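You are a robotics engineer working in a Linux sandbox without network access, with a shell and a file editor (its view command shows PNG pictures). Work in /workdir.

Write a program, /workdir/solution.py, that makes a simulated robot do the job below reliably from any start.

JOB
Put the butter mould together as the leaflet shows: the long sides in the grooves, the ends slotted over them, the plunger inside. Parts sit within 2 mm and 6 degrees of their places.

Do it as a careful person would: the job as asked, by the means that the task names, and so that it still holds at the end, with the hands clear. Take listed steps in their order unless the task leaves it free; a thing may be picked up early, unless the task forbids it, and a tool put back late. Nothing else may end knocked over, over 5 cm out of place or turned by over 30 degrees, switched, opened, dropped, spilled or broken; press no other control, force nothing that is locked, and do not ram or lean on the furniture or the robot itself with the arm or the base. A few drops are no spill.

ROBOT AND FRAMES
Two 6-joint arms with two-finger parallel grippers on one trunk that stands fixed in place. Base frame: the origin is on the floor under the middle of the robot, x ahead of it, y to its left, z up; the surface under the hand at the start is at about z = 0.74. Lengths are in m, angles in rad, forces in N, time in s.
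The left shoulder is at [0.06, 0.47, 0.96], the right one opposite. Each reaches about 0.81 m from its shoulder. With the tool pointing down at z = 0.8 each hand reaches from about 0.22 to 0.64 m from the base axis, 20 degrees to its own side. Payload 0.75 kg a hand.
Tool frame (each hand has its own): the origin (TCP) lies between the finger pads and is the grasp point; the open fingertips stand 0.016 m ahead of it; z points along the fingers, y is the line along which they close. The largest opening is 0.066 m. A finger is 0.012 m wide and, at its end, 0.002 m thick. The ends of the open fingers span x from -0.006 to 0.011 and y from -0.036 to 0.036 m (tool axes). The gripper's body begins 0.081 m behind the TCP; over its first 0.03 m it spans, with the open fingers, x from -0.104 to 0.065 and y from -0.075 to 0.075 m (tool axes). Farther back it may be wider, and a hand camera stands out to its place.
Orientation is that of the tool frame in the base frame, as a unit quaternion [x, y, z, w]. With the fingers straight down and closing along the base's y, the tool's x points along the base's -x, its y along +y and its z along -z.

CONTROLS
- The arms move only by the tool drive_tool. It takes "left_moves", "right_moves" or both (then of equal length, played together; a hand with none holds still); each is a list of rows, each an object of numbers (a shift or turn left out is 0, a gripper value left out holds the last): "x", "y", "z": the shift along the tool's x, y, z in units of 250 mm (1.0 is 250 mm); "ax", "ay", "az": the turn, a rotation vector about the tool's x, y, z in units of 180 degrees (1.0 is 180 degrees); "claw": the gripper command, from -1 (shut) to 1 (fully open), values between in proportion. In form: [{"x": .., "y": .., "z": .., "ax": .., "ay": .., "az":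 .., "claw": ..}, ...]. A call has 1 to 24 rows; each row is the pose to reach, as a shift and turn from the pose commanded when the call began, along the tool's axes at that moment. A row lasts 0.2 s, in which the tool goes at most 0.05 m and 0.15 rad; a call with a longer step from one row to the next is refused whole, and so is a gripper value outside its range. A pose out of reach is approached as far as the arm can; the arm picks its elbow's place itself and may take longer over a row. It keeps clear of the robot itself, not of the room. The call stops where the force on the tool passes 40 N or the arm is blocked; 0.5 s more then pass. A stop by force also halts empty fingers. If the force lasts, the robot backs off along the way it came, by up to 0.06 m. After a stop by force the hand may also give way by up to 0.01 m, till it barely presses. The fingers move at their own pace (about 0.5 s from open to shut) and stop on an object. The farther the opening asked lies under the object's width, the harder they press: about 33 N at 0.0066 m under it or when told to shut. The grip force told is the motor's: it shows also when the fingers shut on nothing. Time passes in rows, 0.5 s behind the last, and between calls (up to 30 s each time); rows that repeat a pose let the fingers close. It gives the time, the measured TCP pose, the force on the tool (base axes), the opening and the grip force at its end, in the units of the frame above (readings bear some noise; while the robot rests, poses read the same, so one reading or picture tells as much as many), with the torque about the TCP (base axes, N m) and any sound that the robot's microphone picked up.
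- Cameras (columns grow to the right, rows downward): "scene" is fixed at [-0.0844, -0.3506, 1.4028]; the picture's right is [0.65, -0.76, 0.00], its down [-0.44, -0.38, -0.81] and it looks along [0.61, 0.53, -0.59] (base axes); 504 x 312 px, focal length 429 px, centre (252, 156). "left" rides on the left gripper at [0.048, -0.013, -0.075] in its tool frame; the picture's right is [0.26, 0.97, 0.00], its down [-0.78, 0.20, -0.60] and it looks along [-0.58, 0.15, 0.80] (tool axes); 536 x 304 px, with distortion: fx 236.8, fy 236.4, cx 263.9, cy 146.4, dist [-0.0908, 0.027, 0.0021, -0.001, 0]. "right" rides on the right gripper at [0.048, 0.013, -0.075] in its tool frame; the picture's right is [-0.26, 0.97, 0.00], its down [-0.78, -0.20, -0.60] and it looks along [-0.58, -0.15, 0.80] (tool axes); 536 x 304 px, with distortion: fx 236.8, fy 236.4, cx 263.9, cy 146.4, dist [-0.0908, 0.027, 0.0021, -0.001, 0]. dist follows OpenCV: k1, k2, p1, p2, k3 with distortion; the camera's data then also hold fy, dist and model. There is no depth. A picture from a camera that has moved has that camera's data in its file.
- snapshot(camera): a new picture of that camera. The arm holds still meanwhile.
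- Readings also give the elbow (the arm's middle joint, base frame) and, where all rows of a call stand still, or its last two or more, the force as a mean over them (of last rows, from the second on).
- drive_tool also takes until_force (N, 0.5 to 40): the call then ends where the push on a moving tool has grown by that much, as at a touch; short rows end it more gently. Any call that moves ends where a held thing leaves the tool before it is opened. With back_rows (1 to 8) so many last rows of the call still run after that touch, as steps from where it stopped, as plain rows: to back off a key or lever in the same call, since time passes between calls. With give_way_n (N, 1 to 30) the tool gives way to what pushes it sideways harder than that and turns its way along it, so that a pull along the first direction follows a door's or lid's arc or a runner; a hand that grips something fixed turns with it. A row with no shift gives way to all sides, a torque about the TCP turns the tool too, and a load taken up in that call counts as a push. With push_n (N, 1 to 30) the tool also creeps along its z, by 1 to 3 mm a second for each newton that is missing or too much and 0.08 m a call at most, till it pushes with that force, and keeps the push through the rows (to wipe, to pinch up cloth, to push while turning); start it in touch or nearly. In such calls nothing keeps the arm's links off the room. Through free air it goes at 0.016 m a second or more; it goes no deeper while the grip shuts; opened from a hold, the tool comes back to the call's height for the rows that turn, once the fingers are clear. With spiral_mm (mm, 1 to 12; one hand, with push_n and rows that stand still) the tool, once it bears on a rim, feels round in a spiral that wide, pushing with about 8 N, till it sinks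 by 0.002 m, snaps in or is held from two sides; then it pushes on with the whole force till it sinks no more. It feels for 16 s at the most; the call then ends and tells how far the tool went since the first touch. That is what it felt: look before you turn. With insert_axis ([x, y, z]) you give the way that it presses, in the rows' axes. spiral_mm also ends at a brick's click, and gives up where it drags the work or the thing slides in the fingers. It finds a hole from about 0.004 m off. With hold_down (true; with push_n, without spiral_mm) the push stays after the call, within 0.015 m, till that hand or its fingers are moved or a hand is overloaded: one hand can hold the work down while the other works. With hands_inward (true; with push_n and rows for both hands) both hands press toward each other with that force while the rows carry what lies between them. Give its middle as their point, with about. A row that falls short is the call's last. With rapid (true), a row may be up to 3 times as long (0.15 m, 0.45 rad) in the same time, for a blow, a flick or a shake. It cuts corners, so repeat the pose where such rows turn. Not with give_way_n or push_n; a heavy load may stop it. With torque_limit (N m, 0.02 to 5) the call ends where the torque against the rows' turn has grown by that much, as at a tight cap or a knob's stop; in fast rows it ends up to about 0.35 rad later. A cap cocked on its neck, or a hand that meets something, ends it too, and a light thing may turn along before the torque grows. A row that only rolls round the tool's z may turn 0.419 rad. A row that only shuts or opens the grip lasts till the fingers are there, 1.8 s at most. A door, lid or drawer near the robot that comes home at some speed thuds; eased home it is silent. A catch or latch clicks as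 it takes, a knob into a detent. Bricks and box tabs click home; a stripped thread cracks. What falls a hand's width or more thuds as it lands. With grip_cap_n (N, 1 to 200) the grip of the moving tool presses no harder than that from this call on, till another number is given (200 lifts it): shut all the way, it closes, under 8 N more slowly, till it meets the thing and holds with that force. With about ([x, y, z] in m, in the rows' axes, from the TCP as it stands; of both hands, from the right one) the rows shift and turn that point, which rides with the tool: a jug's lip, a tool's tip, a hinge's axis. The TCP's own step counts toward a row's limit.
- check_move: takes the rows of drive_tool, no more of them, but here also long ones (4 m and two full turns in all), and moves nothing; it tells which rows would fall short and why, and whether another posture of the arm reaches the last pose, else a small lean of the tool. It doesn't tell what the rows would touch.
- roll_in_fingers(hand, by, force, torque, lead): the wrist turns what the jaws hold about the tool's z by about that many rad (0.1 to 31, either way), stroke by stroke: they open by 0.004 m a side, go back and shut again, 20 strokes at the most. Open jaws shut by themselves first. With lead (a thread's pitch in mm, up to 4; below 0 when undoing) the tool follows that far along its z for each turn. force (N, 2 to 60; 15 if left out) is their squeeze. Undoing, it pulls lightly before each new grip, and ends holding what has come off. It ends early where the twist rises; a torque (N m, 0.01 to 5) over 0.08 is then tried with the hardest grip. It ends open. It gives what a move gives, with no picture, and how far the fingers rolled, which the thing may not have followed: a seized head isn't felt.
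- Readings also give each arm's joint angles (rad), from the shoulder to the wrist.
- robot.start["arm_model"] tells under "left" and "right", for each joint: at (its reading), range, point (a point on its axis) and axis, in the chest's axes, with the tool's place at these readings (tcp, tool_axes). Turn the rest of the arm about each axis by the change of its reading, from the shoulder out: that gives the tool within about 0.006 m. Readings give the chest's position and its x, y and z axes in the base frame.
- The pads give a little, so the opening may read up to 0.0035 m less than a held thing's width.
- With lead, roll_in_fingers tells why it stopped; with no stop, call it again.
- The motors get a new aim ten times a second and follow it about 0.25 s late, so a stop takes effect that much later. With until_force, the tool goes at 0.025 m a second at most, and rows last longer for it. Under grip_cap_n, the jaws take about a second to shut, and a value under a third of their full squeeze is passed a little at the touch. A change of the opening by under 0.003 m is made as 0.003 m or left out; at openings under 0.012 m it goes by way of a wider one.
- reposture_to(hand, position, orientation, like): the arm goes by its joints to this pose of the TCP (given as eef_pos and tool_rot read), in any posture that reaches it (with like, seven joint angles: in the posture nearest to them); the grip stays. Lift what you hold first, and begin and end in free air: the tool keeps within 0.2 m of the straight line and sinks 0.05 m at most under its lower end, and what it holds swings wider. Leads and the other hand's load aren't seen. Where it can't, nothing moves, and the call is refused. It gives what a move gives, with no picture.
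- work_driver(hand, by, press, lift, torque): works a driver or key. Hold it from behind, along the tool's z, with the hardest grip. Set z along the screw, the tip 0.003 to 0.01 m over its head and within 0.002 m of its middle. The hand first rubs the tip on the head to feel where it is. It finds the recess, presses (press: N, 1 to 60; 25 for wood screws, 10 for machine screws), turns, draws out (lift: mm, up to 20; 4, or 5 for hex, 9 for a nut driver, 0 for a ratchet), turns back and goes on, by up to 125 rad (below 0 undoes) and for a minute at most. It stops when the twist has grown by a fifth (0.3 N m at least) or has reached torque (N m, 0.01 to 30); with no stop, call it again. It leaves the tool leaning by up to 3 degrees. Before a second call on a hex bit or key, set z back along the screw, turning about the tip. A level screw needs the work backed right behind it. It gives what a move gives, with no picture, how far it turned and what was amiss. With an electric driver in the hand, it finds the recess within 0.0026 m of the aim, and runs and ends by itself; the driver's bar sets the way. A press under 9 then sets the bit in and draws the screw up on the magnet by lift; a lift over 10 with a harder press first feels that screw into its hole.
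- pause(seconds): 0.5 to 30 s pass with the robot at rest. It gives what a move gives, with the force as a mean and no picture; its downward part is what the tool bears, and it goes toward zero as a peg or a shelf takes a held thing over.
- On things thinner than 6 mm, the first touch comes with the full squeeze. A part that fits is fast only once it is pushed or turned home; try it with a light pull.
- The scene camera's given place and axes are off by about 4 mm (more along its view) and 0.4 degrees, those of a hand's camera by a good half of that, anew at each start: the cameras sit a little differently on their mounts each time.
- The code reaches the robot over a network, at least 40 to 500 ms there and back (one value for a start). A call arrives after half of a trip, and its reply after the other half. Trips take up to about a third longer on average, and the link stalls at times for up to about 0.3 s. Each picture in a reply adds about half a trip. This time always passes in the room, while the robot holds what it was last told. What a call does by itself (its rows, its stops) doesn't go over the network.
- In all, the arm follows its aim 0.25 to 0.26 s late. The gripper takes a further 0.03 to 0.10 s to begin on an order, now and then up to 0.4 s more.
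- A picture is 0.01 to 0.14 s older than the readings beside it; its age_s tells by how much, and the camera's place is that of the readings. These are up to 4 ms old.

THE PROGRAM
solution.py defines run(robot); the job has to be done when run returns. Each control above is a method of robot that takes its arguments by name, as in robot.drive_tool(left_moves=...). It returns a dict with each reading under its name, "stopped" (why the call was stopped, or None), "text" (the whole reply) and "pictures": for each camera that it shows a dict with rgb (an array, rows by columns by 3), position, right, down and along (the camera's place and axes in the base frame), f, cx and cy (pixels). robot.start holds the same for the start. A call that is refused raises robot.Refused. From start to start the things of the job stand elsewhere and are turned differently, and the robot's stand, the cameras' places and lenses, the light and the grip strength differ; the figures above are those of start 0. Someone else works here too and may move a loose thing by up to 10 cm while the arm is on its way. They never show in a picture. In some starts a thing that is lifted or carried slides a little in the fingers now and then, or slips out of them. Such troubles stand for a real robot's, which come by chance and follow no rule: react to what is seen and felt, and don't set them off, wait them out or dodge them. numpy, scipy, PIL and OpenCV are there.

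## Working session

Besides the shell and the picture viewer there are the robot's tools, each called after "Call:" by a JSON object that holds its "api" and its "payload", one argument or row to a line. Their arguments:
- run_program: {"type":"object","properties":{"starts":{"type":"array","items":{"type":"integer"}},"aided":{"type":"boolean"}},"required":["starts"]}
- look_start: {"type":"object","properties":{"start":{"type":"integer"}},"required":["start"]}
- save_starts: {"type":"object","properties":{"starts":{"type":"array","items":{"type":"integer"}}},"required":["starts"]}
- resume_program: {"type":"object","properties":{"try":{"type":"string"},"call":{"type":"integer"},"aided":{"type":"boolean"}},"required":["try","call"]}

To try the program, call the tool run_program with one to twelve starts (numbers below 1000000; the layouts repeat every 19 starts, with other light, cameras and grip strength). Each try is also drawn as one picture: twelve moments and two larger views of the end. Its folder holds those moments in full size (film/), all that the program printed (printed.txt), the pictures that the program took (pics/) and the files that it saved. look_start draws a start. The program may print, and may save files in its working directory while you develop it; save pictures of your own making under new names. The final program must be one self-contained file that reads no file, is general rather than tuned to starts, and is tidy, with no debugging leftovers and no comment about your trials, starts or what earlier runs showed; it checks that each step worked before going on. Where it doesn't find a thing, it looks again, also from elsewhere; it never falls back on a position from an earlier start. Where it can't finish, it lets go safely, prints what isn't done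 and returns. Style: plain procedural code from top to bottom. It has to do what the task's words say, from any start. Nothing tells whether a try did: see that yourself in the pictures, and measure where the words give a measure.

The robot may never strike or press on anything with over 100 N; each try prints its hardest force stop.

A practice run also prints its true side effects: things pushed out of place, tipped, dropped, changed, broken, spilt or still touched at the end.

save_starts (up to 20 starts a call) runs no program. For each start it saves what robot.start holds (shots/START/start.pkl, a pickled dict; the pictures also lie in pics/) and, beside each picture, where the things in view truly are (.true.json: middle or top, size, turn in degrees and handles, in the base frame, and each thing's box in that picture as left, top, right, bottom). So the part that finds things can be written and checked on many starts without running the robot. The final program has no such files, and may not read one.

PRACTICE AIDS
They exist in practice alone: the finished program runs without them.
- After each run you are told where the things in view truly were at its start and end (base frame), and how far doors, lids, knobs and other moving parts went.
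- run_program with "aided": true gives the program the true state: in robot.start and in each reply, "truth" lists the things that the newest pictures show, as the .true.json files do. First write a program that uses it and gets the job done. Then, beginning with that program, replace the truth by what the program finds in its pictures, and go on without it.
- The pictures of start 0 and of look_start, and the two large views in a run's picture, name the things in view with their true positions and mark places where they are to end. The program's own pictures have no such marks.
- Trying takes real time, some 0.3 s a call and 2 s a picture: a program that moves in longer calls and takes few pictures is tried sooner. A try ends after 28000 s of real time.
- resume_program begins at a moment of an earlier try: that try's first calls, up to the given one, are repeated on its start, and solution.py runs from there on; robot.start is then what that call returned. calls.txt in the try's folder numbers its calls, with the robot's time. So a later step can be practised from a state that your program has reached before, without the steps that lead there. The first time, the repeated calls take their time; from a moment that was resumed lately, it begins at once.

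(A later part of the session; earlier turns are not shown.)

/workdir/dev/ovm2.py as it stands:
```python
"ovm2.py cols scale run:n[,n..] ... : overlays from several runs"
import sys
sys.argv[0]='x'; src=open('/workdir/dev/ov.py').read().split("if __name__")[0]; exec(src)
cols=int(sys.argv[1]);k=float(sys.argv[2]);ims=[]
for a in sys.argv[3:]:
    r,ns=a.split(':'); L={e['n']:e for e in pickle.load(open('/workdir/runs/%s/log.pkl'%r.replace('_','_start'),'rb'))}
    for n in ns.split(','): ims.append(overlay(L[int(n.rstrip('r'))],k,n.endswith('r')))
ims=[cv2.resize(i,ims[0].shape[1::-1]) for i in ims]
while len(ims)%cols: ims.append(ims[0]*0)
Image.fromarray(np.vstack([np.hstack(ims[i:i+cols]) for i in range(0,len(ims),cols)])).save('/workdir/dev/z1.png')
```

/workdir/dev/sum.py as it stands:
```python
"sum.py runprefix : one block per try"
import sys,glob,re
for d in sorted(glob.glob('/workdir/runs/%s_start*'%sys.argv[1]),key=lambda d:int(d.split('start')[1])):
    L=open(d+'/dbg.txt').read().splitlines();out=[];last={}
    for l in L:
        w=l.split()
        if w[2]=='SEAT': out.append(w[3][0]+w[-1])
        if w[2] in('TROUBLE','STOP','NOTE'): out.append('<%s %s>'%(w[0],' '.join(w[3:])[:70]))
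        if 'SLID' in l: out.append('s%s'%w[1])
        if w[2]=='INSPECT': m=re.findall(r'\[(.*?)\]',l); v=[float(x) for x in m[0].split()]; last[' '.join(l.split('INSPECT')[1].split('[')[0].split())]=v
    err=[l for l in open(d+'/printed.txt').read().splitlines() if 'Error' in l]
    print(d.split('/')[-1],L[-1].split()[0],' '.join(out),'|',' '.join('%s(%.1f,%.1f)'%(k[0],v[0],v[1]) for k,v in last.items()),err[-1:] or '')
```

Call:
{"api": "run_program", "payload": {
  "starts": [558,515,301,310,311,306,312,313,314,315],
  "aided": true
}}

```text
start 558: the program ran to its end; ended at 1090 s after 513 calls; force stops 0; side effects: none; picture: runs/054_start558/film.png
truly, at the start (base frame, m): butter mould base middle [0.492, 0.083, 0.751], turned -16.0 degrees; long mould side middle [0.585, 0.498, 0.778], turned 39.0 degrees; short mould end middle [0.561, -0.131, 0.774], turned -7.0 degrees; long mould side middle [0.62, 0.455, 0.778], turned 39.0 degrees; short mould end middle [0.554, -0.187, 0.774], turned -7.0 degrees; butter mould plunger middle [0.511, 0.23, 0.783], turned -9.0 degrees; draining block middle [0.558, -0.159, 0.75], turned -97.0 degrees; new flame crown middle [0.55, -0.48, 0.747], turned -90.0 degrees; draining block middle [0.603, 0.476, 0.75], turned -51.0 degrees
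truly, at the end (base frame, m): butter mould base middle [0.403, 0.099, 0.751], turned -15.0 degrees; long mould side middle [0.412, 0.131, 0.785], turned -15.0 degrees; short mould end middle [0.457, 0.085, 0.788], turned 75.0 degrees; long mould side middle [0.396, 0.067, 0.785], turned 165.0 degrees; short mould end middle [0.35, 0.114, 0.788], turned 75.0 degrees; butter mould plunger middle [0.404, 0.099, 0.805], turned -15.0 degrees; new flame crown middle [0.55, -0.48, 0.747], turned -90.0 degrees; knurled brass nut middle [0.51, -0.6, 0.746], turned -90.0 degrees; draining block middle [0.602, 0.477, 0.75], turned -51.0 degrees; pan support middle [0.65, -0.61, 0.759], turned -90.0 degrees; enamel burner cap middle [0.69, -0.47, 0.744], turned -90.0 degrees
Trouble: the base has moved
Trouble: the left arm was stopped: INJECTED drop of long 2
Trouble: the right arm was stopped: stopped in row 6 (right hand): the held thing left the tool; the commanded pose is now the measured one
Trouble: the left arm was stopped: INJECTED drop of end 2
The mould is together.
cpu 251 s, pictures 147

start 515: the program ran to its end; ended at 923 s after 506 calls; force stops 0; side effects: none; picture: runs/054_start515/film.png
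truly, at the start (base frame, m): butter mould base middle [0.522, 0.15, 0.751], turned 148.0 degrees; long mould side middle [0.453, 0.587, 0.778], turned -23.0 degrees; short mould end middle [0.446, -0.133, 0.774], turned 9.0 degrees; long mould side middle [0.431, 0.536, 0.778], turned -23.0 degrees; short mould end middle [0.454, -0.189, 0.774], turned 9.0 degrees; butter mould plunger middle [0.568, 0.37, 0.783], turned -179.0 degrees; draining block middle [0.45, -0.161, 0.75], turned -81.0 degrees; new flame crown middle [0.5, -0.43, 0.747], turned -90.0 degrees
truly, at the end (base frame, m): butter mould base middle [0.501, 0.228, 0.751], turned 153.0 degrees; long mould side middle [0.486, 0.199, 0.785], turned -27.0 degrees; short mould end middle [0.452, 0.253, 0.789], turned 63.0 degrees; long mould side middle [0.516, 0.258, 0.785], turned -27.0 degrees; short mould end middle [0.55, 0.203, 0.789], turned 63.0 degrees; butter mould plunger middle [0.501, 0.228, 0.805], turned -27.0 degrees; knurled brass nut middle [0.46, -0.55, 0.746], turned -90.0 degrees; new flame crown middle [0.5, -0.43, 0.747], turned -90.0 degrees; burnt flame crown middle [0.46, -0.64, 0.747], turned -90.0 degrees; pan support middle [0.6, -0.56, 0.759], turned -90.0 degrees; enamel burner cap middle [0.64, -0.42, 0.744], turned -90.0 degrees; draining block middle [0.451, -0.163, 0.75], turned -82.0 degrees
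Trouble: the base has moved
Trouble: the left arm was stopped: stopped in row 11 (left hand): the held thing left the tool; the commanded pose is now the measured one
Trouble: the left arm was stopped: INJECTED drop of plunger
The mould is together.
cpu 131 s, pictures 155

start 301: the program ran to its end; ended at 1139 s after 526 calls; force stops 0; side effects: none; picture: runs/054_start301/film.png
truly, at the start (base frame, m): butter mould base middle [0.547, 0.162, 0.751], turned 36.0 degrees; long mould side middle [0.532, 0.573, 0.778], turned -25.0 degrees; short mould end middle [0.524, -0.249, 0.774], turned 15.0 degrees; long mould side middle [0.508, 0.522, 0.778], turned -25.0 degrees; short mould end middle [0.539, -0.303, 0.774], turned 15.0 degrees; butter mould plunger middle [0.6, 0.394, 0.783], turned -37.0 degrees; draining block middle [0.532, -0.276, 0.75], turned -75.0 degrees
truly, at the end (base frame, m): butter mould base middle [0.504, 0.188, 0.751], turned 36.0 degrees; long mould side middle [0.523, 0.161, 0.785], turned 36.0 degrees; short mould end middle [0.459, 0.155, 0.788], turned 126.0 degrees; long mould side middle [0.484, 0.214, 0.785], turned 37.0 degrees; short mould end middle [0.548, 0.221, 0.788], turned -54.0 degrees; butter mould plunger middle [0.504, 0.188, 0.805], turned 36.0 degrees; draining block middle [0.52, 0.547, 0.75], turned -115.0 degrees
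Trouble: the left arm was stopped: INJECTED drop of end 2
Trouble: the base has moved
Trouble: the left arm was stopped: INJECTED drop of plunger
The mould is together.
cpu 218 s, pictures 160

start 310: the program ran to its end; ended at 1278 s after 603 calls; force stops 0; side effects: none; picture: runs/054_start310/film.png
truly, at the start (base frame, m): butter mould base middle [0.525, 0.199, 0.751], turned -125.0 degrees; long mould side middle [0.45, 0.672, 0.778], turned -27.0 degrees; short mould end middle [0.459, 0.014, 0.774], turned -7.0 degrees; long mould side middle [0.424, 0.622, 0.778], turned -27.0 degrees; short mould end middle [0.453, -0.041, 0.774], turned -7.0 degrees; butter mould plunger middle [0.483, 0.459, 0.783], turned 157.0 degrees; draining block middle [0.456, -0.013, 0.75], turned -97.0 degrees
truly, at the end (base frame, m): butter mould base middle [0.526, 0.198, 0.751], turned -125.0 degrees; long mould side middle [0.552, 0.18, 0.785], turned 55.0 degrees; short mould end middle [0.493, 0.153, 0.789], turned -35.0 degrees; long mould side middle [0.498, 0.217, 0.785], turned 55.0 degrees; short mould end middle [0.557, 0.244, 0.789], turned 145.0 degrees; butter mould plunger middle [0.525, 0.199, 0.805], turned 55.0 degrees; knurled brass nut middle [0.46, -0.45, 0.746], turned -90.0 degrees; burnt flame crown middle [0.46, -0.54, 0.747], turned -90.0 degrees; new flame crown middle [0.5, -0.33, 0.747], turned -90.0 degrees; pan support middle [0.6, -0.46, 0.759], turned -90.0 degrees; enamel burner cap middle [0.64, -0.32, 0.744], turned -90.0 degrees
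Trouble: the left arm was stopped: stopped in row 4 (left hand): the held thing left the tool; the commanded pose is now the measured one
Trouble: the left arm was stopped: INJECTED drop of plunger
Trouble: the plunger can't be put in with this grip
The mould is together.
cpu 165 s, pictures 188

start 311: the program ran to its end; ended at 1627 s after 679 calls; force stops 0; side effects: none; picture: runs/054_start311/film.png
truly, at the start (base frame, m): butter mould base middle [0.492, 0.083, 0.751], turned -16.0 degrees; long mould side middle [0.585, 0.498, 0.778], turned 39.0 degrees; short mould end middle [0.561, -0.131, 0.774], turned -7.0 degrees; long mould side middle [0.62, 0.455, 0.778], turned 39.0 degrees; short mould end middle [0.554, -0.187, 0.774], turned -7.0 degrees; butter mould plunger middle [0.511, 0.23, 0.783], turned -9.0 degrees; draining block middle [0.558, -0.159, 0.75], turned -97.0 degrees; draining block middle [0.603, 0.476, 0.75], turned -51.0 degrees
truly, at the end (base frame, m): butter mould base middle [0.384, 0.088, 0.751], turned -16.0 degrees; long mould side middle [0.393, 0.12, 0.785], turned -16.0 degrees; short mould end middle [0.331, 0.103, 0.788], turned 74.0 degrees; long mould side middle [0.375, 0.056, 0.785], turned 164.0 degrees; short mould end middle [0.437, 0.073, 0.789], turned 74.0 degrees; butter mould plunger middle [0.383, 0.088, 0.805], turned -15.0 degrees; draining block middle [0.603, 0.476, 0.75], turned -51.0 degrees
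Trouble: the base has moved
Trouble: the left arm was stopped: INJECTED drop of long 1
Trouble: the left arm was stopped: stopped in row 6 (left hand): the held thing left the tool; the commanded pose is now the measured one
Trouble: the left arm was stopped: stopped in row 6 (left hand): the held thing left the tool; the commanded pose is now the measured one
Trouble: the left arm was stopped: INJECTED drop of plunger
Trouble: the plunger isn't as it was
The mould is together.
cpu 266 s, pictures 199

start 306: the program ran to its end; ended at 875 s after 452 calls; force stops 0; side effects: none; picture: runs/054_start306/film.png
truly, at the start (base frame, m): butter mould base middle [0.522, 0.15, 0.751], turned 148.0 degrees; long mould side middle [0.453, 0.587, 0.778], turned -23.0 degrees; short mould end middle [0.446, -0.133, 0.774], turned 9.0 degrees; long mould side middle [0.431, 0.536, 0.778], turned -23.0 degrees; short mould end middle [0.454, -0.189, 0.774], turned 9.0 degrees; butter mould plunger middle [0.568, 0.37, 0.783], turned -179.0 degrees; draining block middle [0.45, -0.161, 0.75], turned -81.0 degrees; new flame crown middle [0.5, -0.43, 0.747], turned -90.0 degrees; enamel burner cap middle [0.64, -0.42, 0.744], turned -90.0 degrees
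truly, at the end (base frame, m): butter mould base middle [0.466, 0.186, 0.751], turned 148.0 degrees; long mould side middle [0.448, 0.158, 0.785], turned -32.0 degrees; short mould end middle [0.419, 0.216, 0.788], turned 58.0 degrees; long mould side middle [0.483, 0.214, 0.785], turned -32.0 degrees; short mould end middle [0.513, 0.157, 0.789], turned 58.0 degrees; butter mould plunger middle [0.465, 0.186, 0.805], turned 148.0 degrees; knurled brass nut middle [0.46, -0.55, 0.746], turned -90.0 degrees; new flame crown middle [0.5, -0.43, 0.747], turned -90.0 degrees; burnt flame crown middle [0.46, -0.64, 0.747], turned -90.0 degrees; pan support middle [0.6, -0.56, 0.759], turned -90.0 degrees; enamel burner cap middle [0.64, -0.42, 0.744], turned -90.0 degrees; draining block middle [0.45, -0.161, 0.75], turned -81.0 degrees
Trouble: the left arm was stopped: INJECTED drop of end 2
Trouble: the plunger has moved
Trouble: the left arm was stopped: INJECTED drop of plunger
The mould is together.
cpu 106 s, pictures 133

start 312: the program ran to its end; ended at 1047 s after 501 calls; force stops 0; side effects: none; picture: runs/054_start312/film.png
truly, at the start (base frame, m): butter mould base middle [0.484, 0.12, 0.751], turned -153.0 degrees; long mould side middle [0.539, 0.702, 0.778], turned -17.0 degrees; short mould end middle [0.618, -0.075, 0.774], turned -2.0 degrees; long mould side middle [0.522, 0.648, 0.778], turned -17.0 degrees; short mould end middle [0.616, -0.131, 0.774], turned -2.0 degrees; butter mould plunger middle [0.458, 0.489, 0.783], turned 179.0 degrees; new flame crown middle [0.5, -0.33, 0.747], turned -90.0 degrees; draining block middle [0.617, -0.103, 0.75], turned -92.0 degrees; knurled brass nut middle [0.46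, -0.45, 0.746], turned -90.0 degrees
truly, at the end (base frame, m): butter mould base middle [0.46, 0.141, 0.751], turned -155.0 degrees; long mould side middle [0.446, 0.171, 0.785], turned 25.0 degrees; short mould end middle [0.41, 0.118, 0.788], turned 116.0 degrees; long mould side middle [0.475, 0.112, 0.785], turned 25.0 degrees; short mould end middle [0.51, 0.165, 0.788], turned 116.0 degrees; butter mould plunger middle [0.46, 0.141, 0.805], turned 25.0 degrees; knurled brass nut middle [0.46, -0.45, 0.746], turned -90.0 degrees; burnt flame crown middle [0.46, -0.54, 0.747], turned -90.0 degrees; pan support middle [0.6, -0.46, 0.759], turned -90.0 degrees; draining block middle [0.53, 0.674, 0.75], turned -107.0 degrees; enamel burner cap middle [0.64, -0.32, 0.744], turned -90.0 degrees
Trouble: the left arm was stopped: INJECTED drop of long 1
Trouble: the left arm was stopped: INJECTED drop of plunger
The mould is together.
cpu 128 s, pictures 158

start 313: the program ran to its end; ended at 1150 s after 516 calls; force stops 0; side effects: none; picture: runs/054_start313/film.png
truly, at the start (base frame, m): butter mould base middle [0.489, 0.155, 0.751], turned 54.0 degrees; long mould side middle [0.425, 0.592, 0.778], turned 20.0 degrees; short mould end middle [0.537, -0.049, 0.774], turned -24.0 degrees; long mould side middle [0.444, 0.539, 0.778], turned 20.0 degrees; short mould end middle [0.515, -0.101, 0.774], turned -24.0 degrees; butter mould plunger middle [0.519, 0.343, 0.783], turned 169.0 degrees; draining block middle [0.526, -0.075, 0.75], turned -114.0 degrees; new flame crown middle [0.5, -0.33, 0.747], turned -90.0 degrees; leaflet middle [0.752, 0.222, 0.873], turned -92.0 degrees; knurled brass nut middle [0.46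, -0.45, 0.746], turned -90.0 degrees; enamel burner cap middle [0.64, -0.32, 0.744], turned -90.0 degrees
truly, at the end (base frame, m): butter mould base middle [0.489, 0.155, 0.751], turned 55.0 degrees; long mould side middle [0.462, 0.174, 0.785], turned -125.0 degrees; short mould end middle [0.457, 0.11, 0.788], turned 145.0 degrees; long mould side middle [0.516, 0.136, 0.785], turned -125.0 degrees; short mould end middle [0.52, 0.2, 0.788], turned 145.0 degrees; butter mould plunger middle [0.488, 0.156, 0.805], turned -125.0 degrees; knurled brass nut middle [0.46, -0.45, 0.746], turned -90.0 degrees; burnt flame crown middle [0.46, -0.54, 0.747], turned -90.0 degrees; new flame crown middle [0.5, -0.33, 0.747], turned -90.0 degrees; pan support middle [0.6, -0.46, 0.759], turned -90.0 degrees; enamel burner cap middle [0.64, -0.32, 0.744], turned -90.0 degrees
Trouble: the left arm was stopped: INJECTED drop of end 1
Trouble: the left arm was stopped: INJECTED drop of plunger
The mould is together.
cpu 212 s, pictures 158

start 314: the program ran to its end; ended at 975 s after 448 calls; force stops 0; side effects: none; picture: runs/054_start314/film.png
truly, at the start (base frame, m): butter mould base middle [0.496, 0.063, 0.751], turned -146.0 degrees; long mould side middle [0.527, 0.551, 0.778], turned -23.0 degrees; short mould end middle [0.567, -0.191, 0.774], turned 27.0 degrees; long mould side middle [0.505, 0.5, 0.778], turned -23.0 degrees; short mould end middle [0.593, -0.24, 0.774], turned 27.0 degrees; butter mould plunger middle [0.535, 0.374, 0.783], turned -118.0 degrees; draining block middle [0.58, -0.215, 0.75], turned -63.0 degrees
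truly, at the end (base frame, m): butter mould base middle [0.438, 0.116, 0.751], turned -146.0 degrees; long mould side middle [0.456, 0.088, 0.785], turned 34.0 degrees; short mould end middle [0.392, 0.085, 0.788], turned 124.0 degrees; long mould side middle [0.419, 0.143, 0.785], turned -146.0 degrees; short mould end middle [0.483, 0.147, 0.788], turned 124.0 degrees; butter mould plunger middle [0.438, 0.116, 0.805], turned -146.0 degrees; knurled brass nut middle [0.46, -0.55, 0.746], turned -90.0 degrees; new flame crown middle [0.5, -0.43, 0.747], turned -90.0 degrees; burnt flame crown middle [0.46, -0.64, 0.747], turned -90.0 degrees; pan support middle [0.6, -0.56, 0.759], turned -90.0 degrees; enamel burner cap middle [0.64, -0.42, 0.744], turned -90.0 degrees; draining block middle [0.581, -0.217, 0.75], turned -63.0 degrees
Trouble: the left arm was stopped: INJECTED drop of long 2
Trouble: the left arm was stopped: stopped in row 15 (left hand): the held thing left the tool; the commanded pose is now the measured one
Trouble: the left arm was stopped: INJECTED drop of plunger
The mould is together.
cpu 148 s, pictures 132

start 315: the program ran to its end; ended at 1193 s after 638 calls; force stops 1, the hardest at 42 N; side effects: none; picture: runs/054_start315/film.png
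truly, at the start (base frame, m): butter mould base middle [0.52, 0.123, 0.751], turned -150.0 degrees; long mould side middle [0.534, 0.541, 0.778], turned 15.0 degrees; short mould end middle [0.631, -0.07, 0.774], turned -24.0 degrees; long mould side middle [0.549, 0.487, 0.778], turned 15.0 degrees; short mould end middle [0.608, -0.121, 0.774], turned -24.0 degrees; butter mould plunger middle [0.549, 0.365, 0.783], turned 3.0 degrees; burnt flame crown middle [0.46, -0.64, 0.747], turned -90.0 degrees; knurled brass nut middle [0.46, -0.55, 0.746], turned -90.0 degrees; pan support middle [0.6, -0.56, 0.759], turned -90.0 degrees; new flame crown middle [0.5, -0.43, 0.747], turned -90.0 degrees; draining block middle [0.62, -0.096, 0.75], turned -114.0 degrees
truly, at the end (base frame, m): butter mould base middle [0.49, 0.144, 0.751], turned -150.0 degrees; long mould side middle [0.473, 0.172, 0.785], turned 30.0 degrees; short mould end middle [0.442, 0.116, 0.788], turned 120.0 degrees; long mould side middle [0.506, 0.115, 0.785], turned 30.0 degrees; short mould end middle [0.538, 0.171, 0.788], turned 120.0 degrees; butter mould plunger middle [0.49, 0.144, 0.805], turned -150.0 degrees; draining block middle [0.542, 0.514, 0.75], turned -75.0 degrees
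Trouble: the left arm was stopped: INJECTED drop of end 2
Trouble: the left arm was stopped: INJECTED drop of plunger
Trouble: the base isn't as it was
Trouble: the base isn't as it was
Trouble: the left arm was stopped: stopped in row 5 (left hand): the force on the tool passed its limit at 42 N (the readings are from after the stop); the commanded pose is now the measured one
Trouble: the base wasn't found
Trouble: the base wasn't found
Trouble: the plunger isn't as it was
The mould is together.
cpu 145 s, pictures 190
```

```bash
cd /workdir && cp -r src dev/src_054; python dev/t_fin2.py 054 2>&1 | cut -c1-200; grep -E "SEARCH|GRIP|FAILED|TROUBLE|NOTE|STOP" runs/054_start315/dbg.txt | awk '/INJECTED drop of plunger/{f=1} f' | cut -c1-165 | head -50; grep -n "has moved" -B7 runs/054_start306/dbg.txt | cut -c1-150
```

```text
long world bias [ 0.14 -0.06  0.16] sd [0.3  0.35 0.13]
end world bias [ 0.28 -0.02  0.35] sd [0.38 0.31 0.16]
plunger world bias [ 0.43 -0.04  0.53] sd [0.43 0.51 0.24]
54_start301 l 0.6/0.7/0.9 | l 0.9/1.0/0.5 | e 0.6/0.9/0.8 | e 0.6/0.8/0.8 | p 0.5/0.9/0.0
54_start306 l 0.6/0.8/0.5 | l 0.9/1.0/0.4 | e 0.8/0.9/0.4 | e 1.0/1.0/0.9 | p 0.4/0.7/0.9
54_start310 l 0.7/0.6/0.9 | l 0.1/0.2/1.5 | e 0.5/0.6/1.1 | e 0.2/0.5/1.4 | p 0.2/0.4/1.4
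54_start311 l 0.5/0.5/0.2 | l 0.5/0.4/0.2 | e 1.2/0.9/0.2 | e 0.3/0.5/0.2 | p 0.2/0.3/1.0
54_start312 l 0.9/0.9/1.4 | l 0.4/0.5/0.0 | e 0.3/0.3/0.8 | e 1.4/1.3/0.3 | p 0.3/0.4/0.0
54_start313 l 0.6/0.6/0.1 | l 0.9/1.0/0.1 | e 0.9/1.1/0.6 | e 0.8/1.1/0.4 | p 0.4/0.8/1.4
54_start314 l 0.0/0.2/0.7 | l 0.4/0.5/0.7 | e 0.5/0.7/0.6 | e 0.7/0.8/0.5 | p 0.7/0.7/0.0
54_start315 l 0.3/0.4/0.8 | l 1.0/1.1/0.6 | e 0.3/0.6/0.6 | e 0.6/0.7/0.6 | p 0.2/0.5/0.0
54_start515 l 0.4/0.2/0.5 | l 0.5/0.4/0.5 | e 0.2/0.2/0.0 | e 0.2/0.4/0.0 | p 0.8/0.4/0.0
54_start558 l 0.9/0.7/0.4 | l 0.9/0.8/1.6 | e 1.4/1.2/0.9 | e 1.0/0.8/0.8 | p 1.1/0.7/1.0
c342 p103 TROUBLE the left arm was stopped: INJECTED drop of plunger
c350 p104 sight left base FAILED fits 5 m0.68 s36 z0.4 moved [0.0 -0.0 0.0 | 0.00 -0.00 0.00]
c352 p105 sight left base FAILED fits 5 m0.75 s17 z0.2 moved [0.0 -0.0 0.0 | 0.00 -0.00 0.00]
c354 p106 sight left base FAILED fits 5 m0.73 s38 z0.4 moved [0.0 -0.0 0.0 | 0.00 -0.00 0.00]
c356 p107 sight left base FAILED fits 5 m0.69 s37 z0.4 moved [0.0 -0.0 0.0 | 0.00 -0.00 0.00]
c356 p107 TROUBLE the base isn't as it was
c366 p109 sight left base FAILED fits 5 m0.34 s5 z1.0 moved [-0.0 0.0 0.0 | -0.00 -0.00 0.00]
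c370 p111 sight left base FAILED fits 5 m0.73 s21 z1.0 moved [0.0 0.0 0.0 | -0.00 0.00 0.00]
c370 p111 TROUBLE the base isn't as it was
c380 p112 STOP stopped in row 5 (left hand): the force on the tool passed its limit at 42 N (the readings are from after the stop); the commanded pose is now the mea
c380 p112 TROUBLE the left arm was stopped: stopped in row 5 (left hand): the force on the tool passed its limit at 42 N (the readings are from after the stop); the 
c418 p124 TROUBLE the base wasn't found
c460 p138 TROUBLE the base wasn't found
c477 p141 NOTE found base [490.0 146.0 740.0 | 0.00 0.00 29.04]
c492 p147 sight left plunger FAILED fits 5 m0.74 s33 z0.1 moved [-0.0 0.0 0.0 | 0.00 0.00 -0.00]
c494 p148 sight left plunger FAILED fits 4 m0.00 s0 z0.2 moved [-0.0 0.0 0.0 | 0.00 0.00 -0.00]
c496 p149 sight left plunger FAILED fits 5 m0.54 s25 z0.1 moved [-0.0 0.0 0.0 | 0.00 0.00 -0.00]
c498 p150 sight left plunger FAILED fits 5 m0.75 s32 z0.1 moved [-0.0 0.0 0.0 | 0.00 0.00 -0.00]
c498 p150 TROUBLE the plunger isn't as it was
c515 p154 SEARCH plunger  e0.97 s87 [290.4 550.6 768.1 | 76.13 -80.37 -68.70] true-est [9. 2. 1.] tilt 101  5s
c517 p155 SEARCH plunger hint e0.91 s70 [290.1 551.6 766.0 | 75.42 -81.31 -67.73] true-est [9. 1. 3.] tilt 101  6s
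c517 p155 NOTE found plunger [290.1 551.6 766.0 | 75.42 -81.31 -67.73]
c525 p158 GRIP plunger left [-3.4 12.6 36.0 | 80.18 -61.52 80.18] at [291.4 551.2 767.0 | 74.64 -80.49 -67.95]
c571 p170 GRIP plunger left [0.0 0.0 71.0 | 127.28 127.28 0.00] at [331.0 -27.6 740.0 | -0.00 0.00 -47.11]
c616 p183 NOTE true up plunger [-1.03  0.77  0.  ]
273-c318 p94 VIEW end 2 rise 0 0.95 [0.45 0.68 0.17 0.   0.09 0.08]
274-c318 p94 INSPECT end 2 [0.45 0.68 0.17 0.   0.09 0.08] top 0.3 TRUE [-0.2  0.6 -0.3] tilt 0
275-c318 p94 CHECKPOINT fetch plunger
276-c318 p94 CHECKPOINT take plunger
277-c320 p95 sight left plunger ok fits 1 m0.99 s67 z1.0 moved [0.6 -0.2 -0.0 | -0.00 -0.00 -0.22]
278-c320 p95 GRIP plunger left [0.0 0.0 71.0 | 127.28 127.28 0.00] at [565.4 371.8 740.0 | -0.00 -0.00 1.36]
279-c322 p96 sight left plunger ok fits 4 m1.00 s49 z0.4 moved [-57.7 23.2 0.0 | 0.00 0.00 -1.31]
280:c322 p96 TROUBLE the plunger has moved
```

```bash
cd /workdir && python dev/ovm2.py 3 0.75 054_315:104,105,106,108,110,111,112,113,141 ; awk '/INJECTED drop of plunger/{f=1} f' runs/054_start315/dbg.txt | cut -c1-150 | head -48; sed -n '376,382p' runs/054_start315/calls.txt | cut -c1-250
```

```text
c342 p103 TROUBLE the left arm was stopped: INJECTED drop of plunger
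c342 p103 CHECKPOINT recover
c350 p104 sight left base FAILED fits 5 m0.68 s36 z0.4 moved [0.0 -0.0 0.0 | 0.00 -0.00 0.00]
c352 p105 sight left base FAILED fits 5 m0.75 s17 z0.2 moved [0.0 -0.0 0.0 | 0.00 -0.00 0.00]
c354 p106 sight left base FAILED fits 5 m0.73 s38 z0.4 moved [0.0 -0.0 0.0 | 0.00 -0.00 0.00]
c356 p107 sight left base FAILED fits 5 m0.69 s37 z0.4 moved [0.0 -0.0 0.0 | 0.00 -0.00 0.00]
c356 p107 TROUBLE the base isn't as it was
c356 p107 CHECKPOINT recover
c364 p108 sight left base ok fits 3 m0.82 s56 z1.0 moved [-12.1 26.3 0.0 | -0.01 -0.01 18.17]
c366 p109 sight left base FAILED fits 5 m0.34 s5 z1.0 moved [-0.0 0.0 0.0 | -0.00 -0.00 0.00]
c368 p110 sight left base ok fits 3 m0.83 s24 z0.1 moved [-4.8 -51.4 -0.0 | 0.01 0.01 -17.87]
c370 p111 sight left base FAILED fits 5 m0.73 s21 z1.0 moved [0.0 0.0 0.0 | -0.00 0.00 0.00]
c370 p111 TROUBLE the base isn't as it was
c370 p111 CHECKPOINT recover
c378 p112 part plunger ok e0.03 s4 moved [0.2 -0.0 0.0 | -0.01 -0.09 0.01] true-est [ 6. 13. 12.] tilt 0
c378 p112 part plunger ok e0.03 s4 moved [0.2 -0.0 0.0 | -0.01 -0.09 0.01] true-est [ 6. 13. 12.] tilt 0
c380 p112 STOP stopped in row 5 (left hand): the force on the tool passed its limit at 42 N (the readings are from after the stop); the commanded pose
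c380 p112 TROUBLE the left arm was stopped: stopped in row 5 (left hand): the force on the tool passed its limit at 42 N (the readings are from after 
c380 p112 CHECKPOINT recover
c418 p124 TROUBLE the base wasn't found
c418 p124 CHECKPOINT recover
c460 p138 TROUBLE the base wasn't found
c460 p138 CHECKPOINT recover
c468 p139 part plunger ok e0.01 s1 moved [0.1 0.0 -0.0 | 0.01 -0.04 0.00] true-est [-6. -1. 43.] tilt 6
c468 p139 part plunger ok e0.01 s1 moved [0.1 0.0 -0.0 | 0.01 -0.04 0.00] true-est [-6. -1. 43.] tilt 6
c477 p141 NOTE found base [490.0 146.0 740.0 | 0.00 0.00 29.04]
c479 p142 sight left base ok fits 2 m0.86 s100 z2.2 moved [-15.9 2.5 0.0 | -0.00 -0.00 0.32]
c479 p142 CHECKPOINT find_lost
c481 p143 sight left base ok fits 5 m0.63 s85 z1.7 moved [0.2 0.1 -0.0 | -0.00 0.01 -0.12]
c484 p144 sight left base ok fits 5 m0.73 s106 z1.0 moved [-0.6 -0.8 -0.0 | 0.00 0.00 -0.05]
c484 p144 VIEW long 1 rise 0 0.76 [-0.1  -0.16 -0.97 -0.12 -0.46  0.  ]
c484 p144 INSPECT long 1 [-0.1  -0.16 -0.97 -0.12 -0.46  0.  ] top -0.4 TRUE [-0.7 -0.4  0. ] tilt 0
c484 p144 VIEW long 2 rise 0 0.81 [ 0.03  0.04 -1.48 -0.09 -0.24  0.17]
c484 p144 INSPECT long 2 [ 0.03  0.04 -1.48 -0.09 -0.24  0.17] top -1.2 TRUE [-0.6 -0.   0. ] tilt 0
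c484 p144 VIEW end 1 rise 0 0.91 [-0.37  0.6  -0.   -0.09 -0.29  0.13]
c484 p144 INSPECT end 1 [-0.37  0.6  -0.   -0.09 -0.29  0.13] top 0.3 TRUE [-1.5  0.4 -0.3] tilt 0
c484 p144 VIEW end 2 rise 0 0.94 [-0.01 -0.2  -1.02 -0.1  -0.21 -0.36]
c484 p144 INSPECT end 2 [-0.01 -0.2  -1.02 -0.1  -0.21 -0.36] top -0.8 TRUE [-1.1  1.1 -0.3] tilt 0
c484 p144 CHECKPOINT inspect
c487 p145 sight left base ok fits 1 m0.95 s329 z1.3 moved [0.1 -1.2 0.0 | 0.01 0.00 0.01]
c490 p146 sight left base ok fits 1 m0.97 s347 z0.9 moved [-0.5 -0.2 -0.0 | 0.00 -0.00 -0.01]
c490 p146 VIEW long 1 rise 0 0.91 [-0.2  -0.03 -0.34  0.18 -0.02 -0.01]
c490 p146 INSPECT long 1 [-0.2  -0.03 -0.34  0.18 -0.02 -0.01] top -0.3 TRUE [-0.7 -0.4  0. ] tilt 0
c490 p146 VIEW long 2 rise 0 0.94 [-0.34 -0.15 -0.03 -0.25  0.06  0.13]
c490 p146 INSPECT long 2 [-0.34 -0.15 -0.03 -0.25  0.06  0.13] top 0.1 TRUE [-0.6 -0.   0. ] tilt 0
c490 p146 VIEW end 1 rise 0 0.94 [-0.41  0.43  0.13  0.16  0.15  0.26]
c490 p146 INSPECT end 1 [-0.41  0.43  0.13  0.16  0.15  0.26] top 0.3 TRUE [-1.5  0.4 -0.3] tilt 0
c490 p146 VIEW end 2 rise 0 0.93 [-0.34  0.05  0.29  0.58  0.42 -0.26]
376 682.8 s reposture_to
377 684.8 s drive_tool
378 684.9 s snapshot
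379 689.0 s drive_tool
380 690.8 s drive_tool
381 692.4 s pause
382 693.2 s drive_tool
```

View /workdir/dev/z1.png

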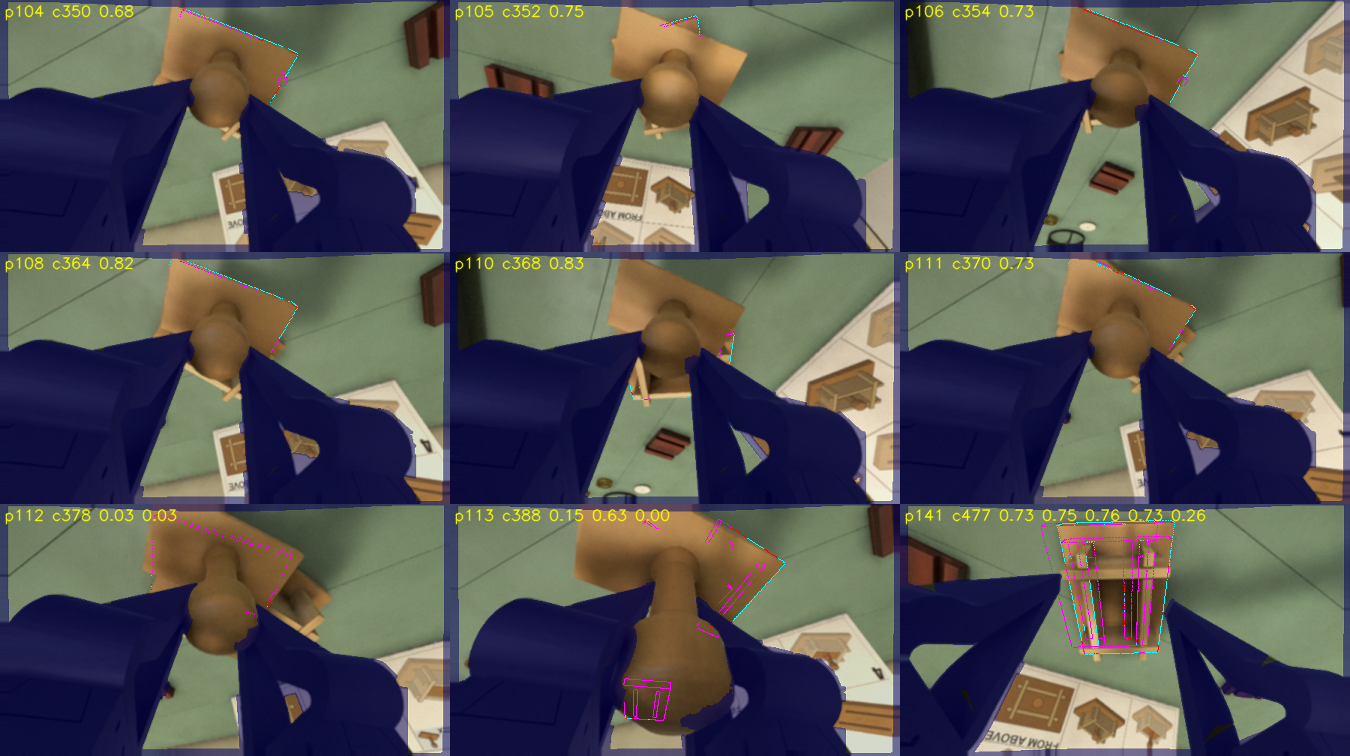

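```bash
cd /workdir && grep -h "part plunger" runs/053_*/dbg.txt runs/054_*/dbg.txt | cut -c1-130 | awk '{print $5,$6,$7,$9,$10,$11,$13,$14,$15}' | awk '$2<"e0.85" || $1!="ok"' | head -30; grep -h "part plunger" runs/053_*/dbg.txt runs/054_*/dbg.txt | wc -l; python dev/sum.py 054 | sed 's/<c[0-9]* [^>]*>//g' | cut -c1-220
```

```text
SLID(0.35/35) e0.98 s94 [-3.4 6.2 1.0 4.61 1.64 -0.14]
ok e0.33 s15 [-0.0 -1.3 0.1 -0.57 0.01 0.20]
ok e0.33 s15 [-0.0 -1.3 0.1 -0.57 0.01 0.20]
ok e0.34 s15 [-0.2 -1.6 0.1 -0.72 0.09 0.03]
ok e0.34 s15 [-0.2 -1.6 0.1 -0.72 0.09 0.03]
ok e0.00 s0 [0.1 0.0 -0.0 0.03 -0.05 1.02]
SLID(0.00/0) e0.83 s117 [-2.3 -14.2 -4.9 -11.54 1.19 0.82]
ok e0.78 s117 [-0.0 -0.0 -0.0 -0.03 0.02 0.04]
ok e0.47 s33 [0.5 0.4 0.1 0.35 -0.18 -0.92]
ok e0.47 s33 [0.5 0.4 0.1 0.35 -0.18 -0.92]
ok e0.42 s30 [0.0 -0.0 0.1 0.09 -0.02 -0.32]
ok e0.42 s30 [0.0 -0.0 0.1 0.09 -0.02 -0.32]
ok e0.44 s34 [0.1 -0.3 0.2 0.09 -0.05 -1.03]
ok e0.44 s34 [0.1 -0.3 0.2 0.09 -0.05 -1.03]
ok e0.02 s4 [0.2 0.9 -0.1 0.40 -0.08 2.91]
SLID(0.02/4) e0.94 s97 [7.3 7.5 9.0 4.33 -3.33 -0.30]
SLID(0.34/35) e0.98 s75 [1.0 0.4 -23.0 -0.09 -0.55 -0.11]
SLID(0.38/28) e0.98 s98 [-0.4 -5.8 -1.0 -3.43 0.28 -1.02]
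ok e0.03 s4 [0.2 -0.0 0.0 -0.01 -0.09 0.01]
ok e0.03 s4 [0.2 -0.0 0.0 -0.01 -0.09 0.01]
ok e0.01 s1 [0.1 0.0 -0.0 0.01 -0.04 0.00]
ok e0.01 s1 [0.1 0.0 -0.0 0.01 -0.04 0.00]
SLID(0.47/46) e0.93 s92 [2.0 -3.3 1.5 -3.22 -1.25 1.29]
88
054_start301 c526 l1.1 l0.5      l-2.2  e3.0 e22.9    p-0.6 | l(-0.5,0.3) l(-0.8,0.4) e(0.5,0.4) e(0.6,-0.1) p(0.1,0.5) 
054_start306 c452 l-0.1 sp27 sp29 l6.0 l-0.1   e0.2 sp87 e-0.3     p-0.1  | l(-0.6,0.3) l(-0.5,0.7) e(0.7,0.4) e(0.9,0.4) p(-0.3,0.2) 
054_start310 c603    l-0.1 l-0.6 e0.6 e0.8    p38.6 p40.1 p45.8 sp129  p40.5 p40.1 p38.9 p47.8 sp169 p1.3   | l(0.3,-0.7) l(-0.1,-0.0) e(0.3,-0.4) e(0.2,0.1) p(0.2,-0.0) 
054_start311 c679      sp45    sp59 l0.4    sp88 sp93 sp95 sp96 l0.3 e25.7  sp130 e-0.1 sp143   sp167   p0.5 | l(0.0,0.5) l(0.5,0.2) e(0.4,-1.1) e(0.3,0.2) p(0.1,0.1) 
054_start312 c501 l7.5 l0.4       sp76 l6.8 l6.0 l6.1 l6.4 l6.8 l1.4 l0.2 e1.9 e0.7  | l(0.9,0.3) l(0.2,0.4) e(0.2,-0.2) e(0.6,-1.3) p(0.3,0.2) 
054_start313 c516 sp15 l5.0 l-1.0 l6.5 sp35 l9.2 l7.0 l1.3 e0.0      e26.1     p-0.5 | l(-0.5,-0.2) l(-0.8,0.4) e(0.3,0.8) e(0.6,0.5) p(-0.1,0.4) 
054_start314 c448       l-0.2 sp54 sp56 l0.3 sp67 e0.3 e0.3    p-0.4 | l(-0.0,0.0) l(0.2,0.3) e(0.5,-0.1) e(0.6,-0.4) p(0.6,0.4) 
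054_start315 c638 sp14 l0.1 l0.5 sp36 sp41    sp56 e0.7 sp79 sp87 sp92 e0.8            sp168 p-0.1  | l(-0.3,0.1) l(-1.0,-0.2) e(0.3,0.0) e(-0.3,0.5) p(0.1,0.1) 
054_start515 c506   sp27 l-0.2 sp41 l6.0 l3.3 sp47 l3.9 sp50 l9.3 sp56 sp58 l6.8 l4.4 l2.5 sp72 sp73 sp81 e24.4  sp91    sp107 e-1.2    p-0.7  | l(0.3,-0.2) l(0.5,0.1) e(-0.0,-0.2) e(-0.2,-0.1) p(0.7,-0.1) 
054_start558 c513  sp19 l-0.0   sp46 l-0.3    sp72   sp96 e-0.4  sp121 sp126 e-0.3 p-0.0 | l(0.8,0.3) l(0.9,0.2) e(0.4,-1.4) e(0.7,-0.6) p(1.1,-0.1) 
```

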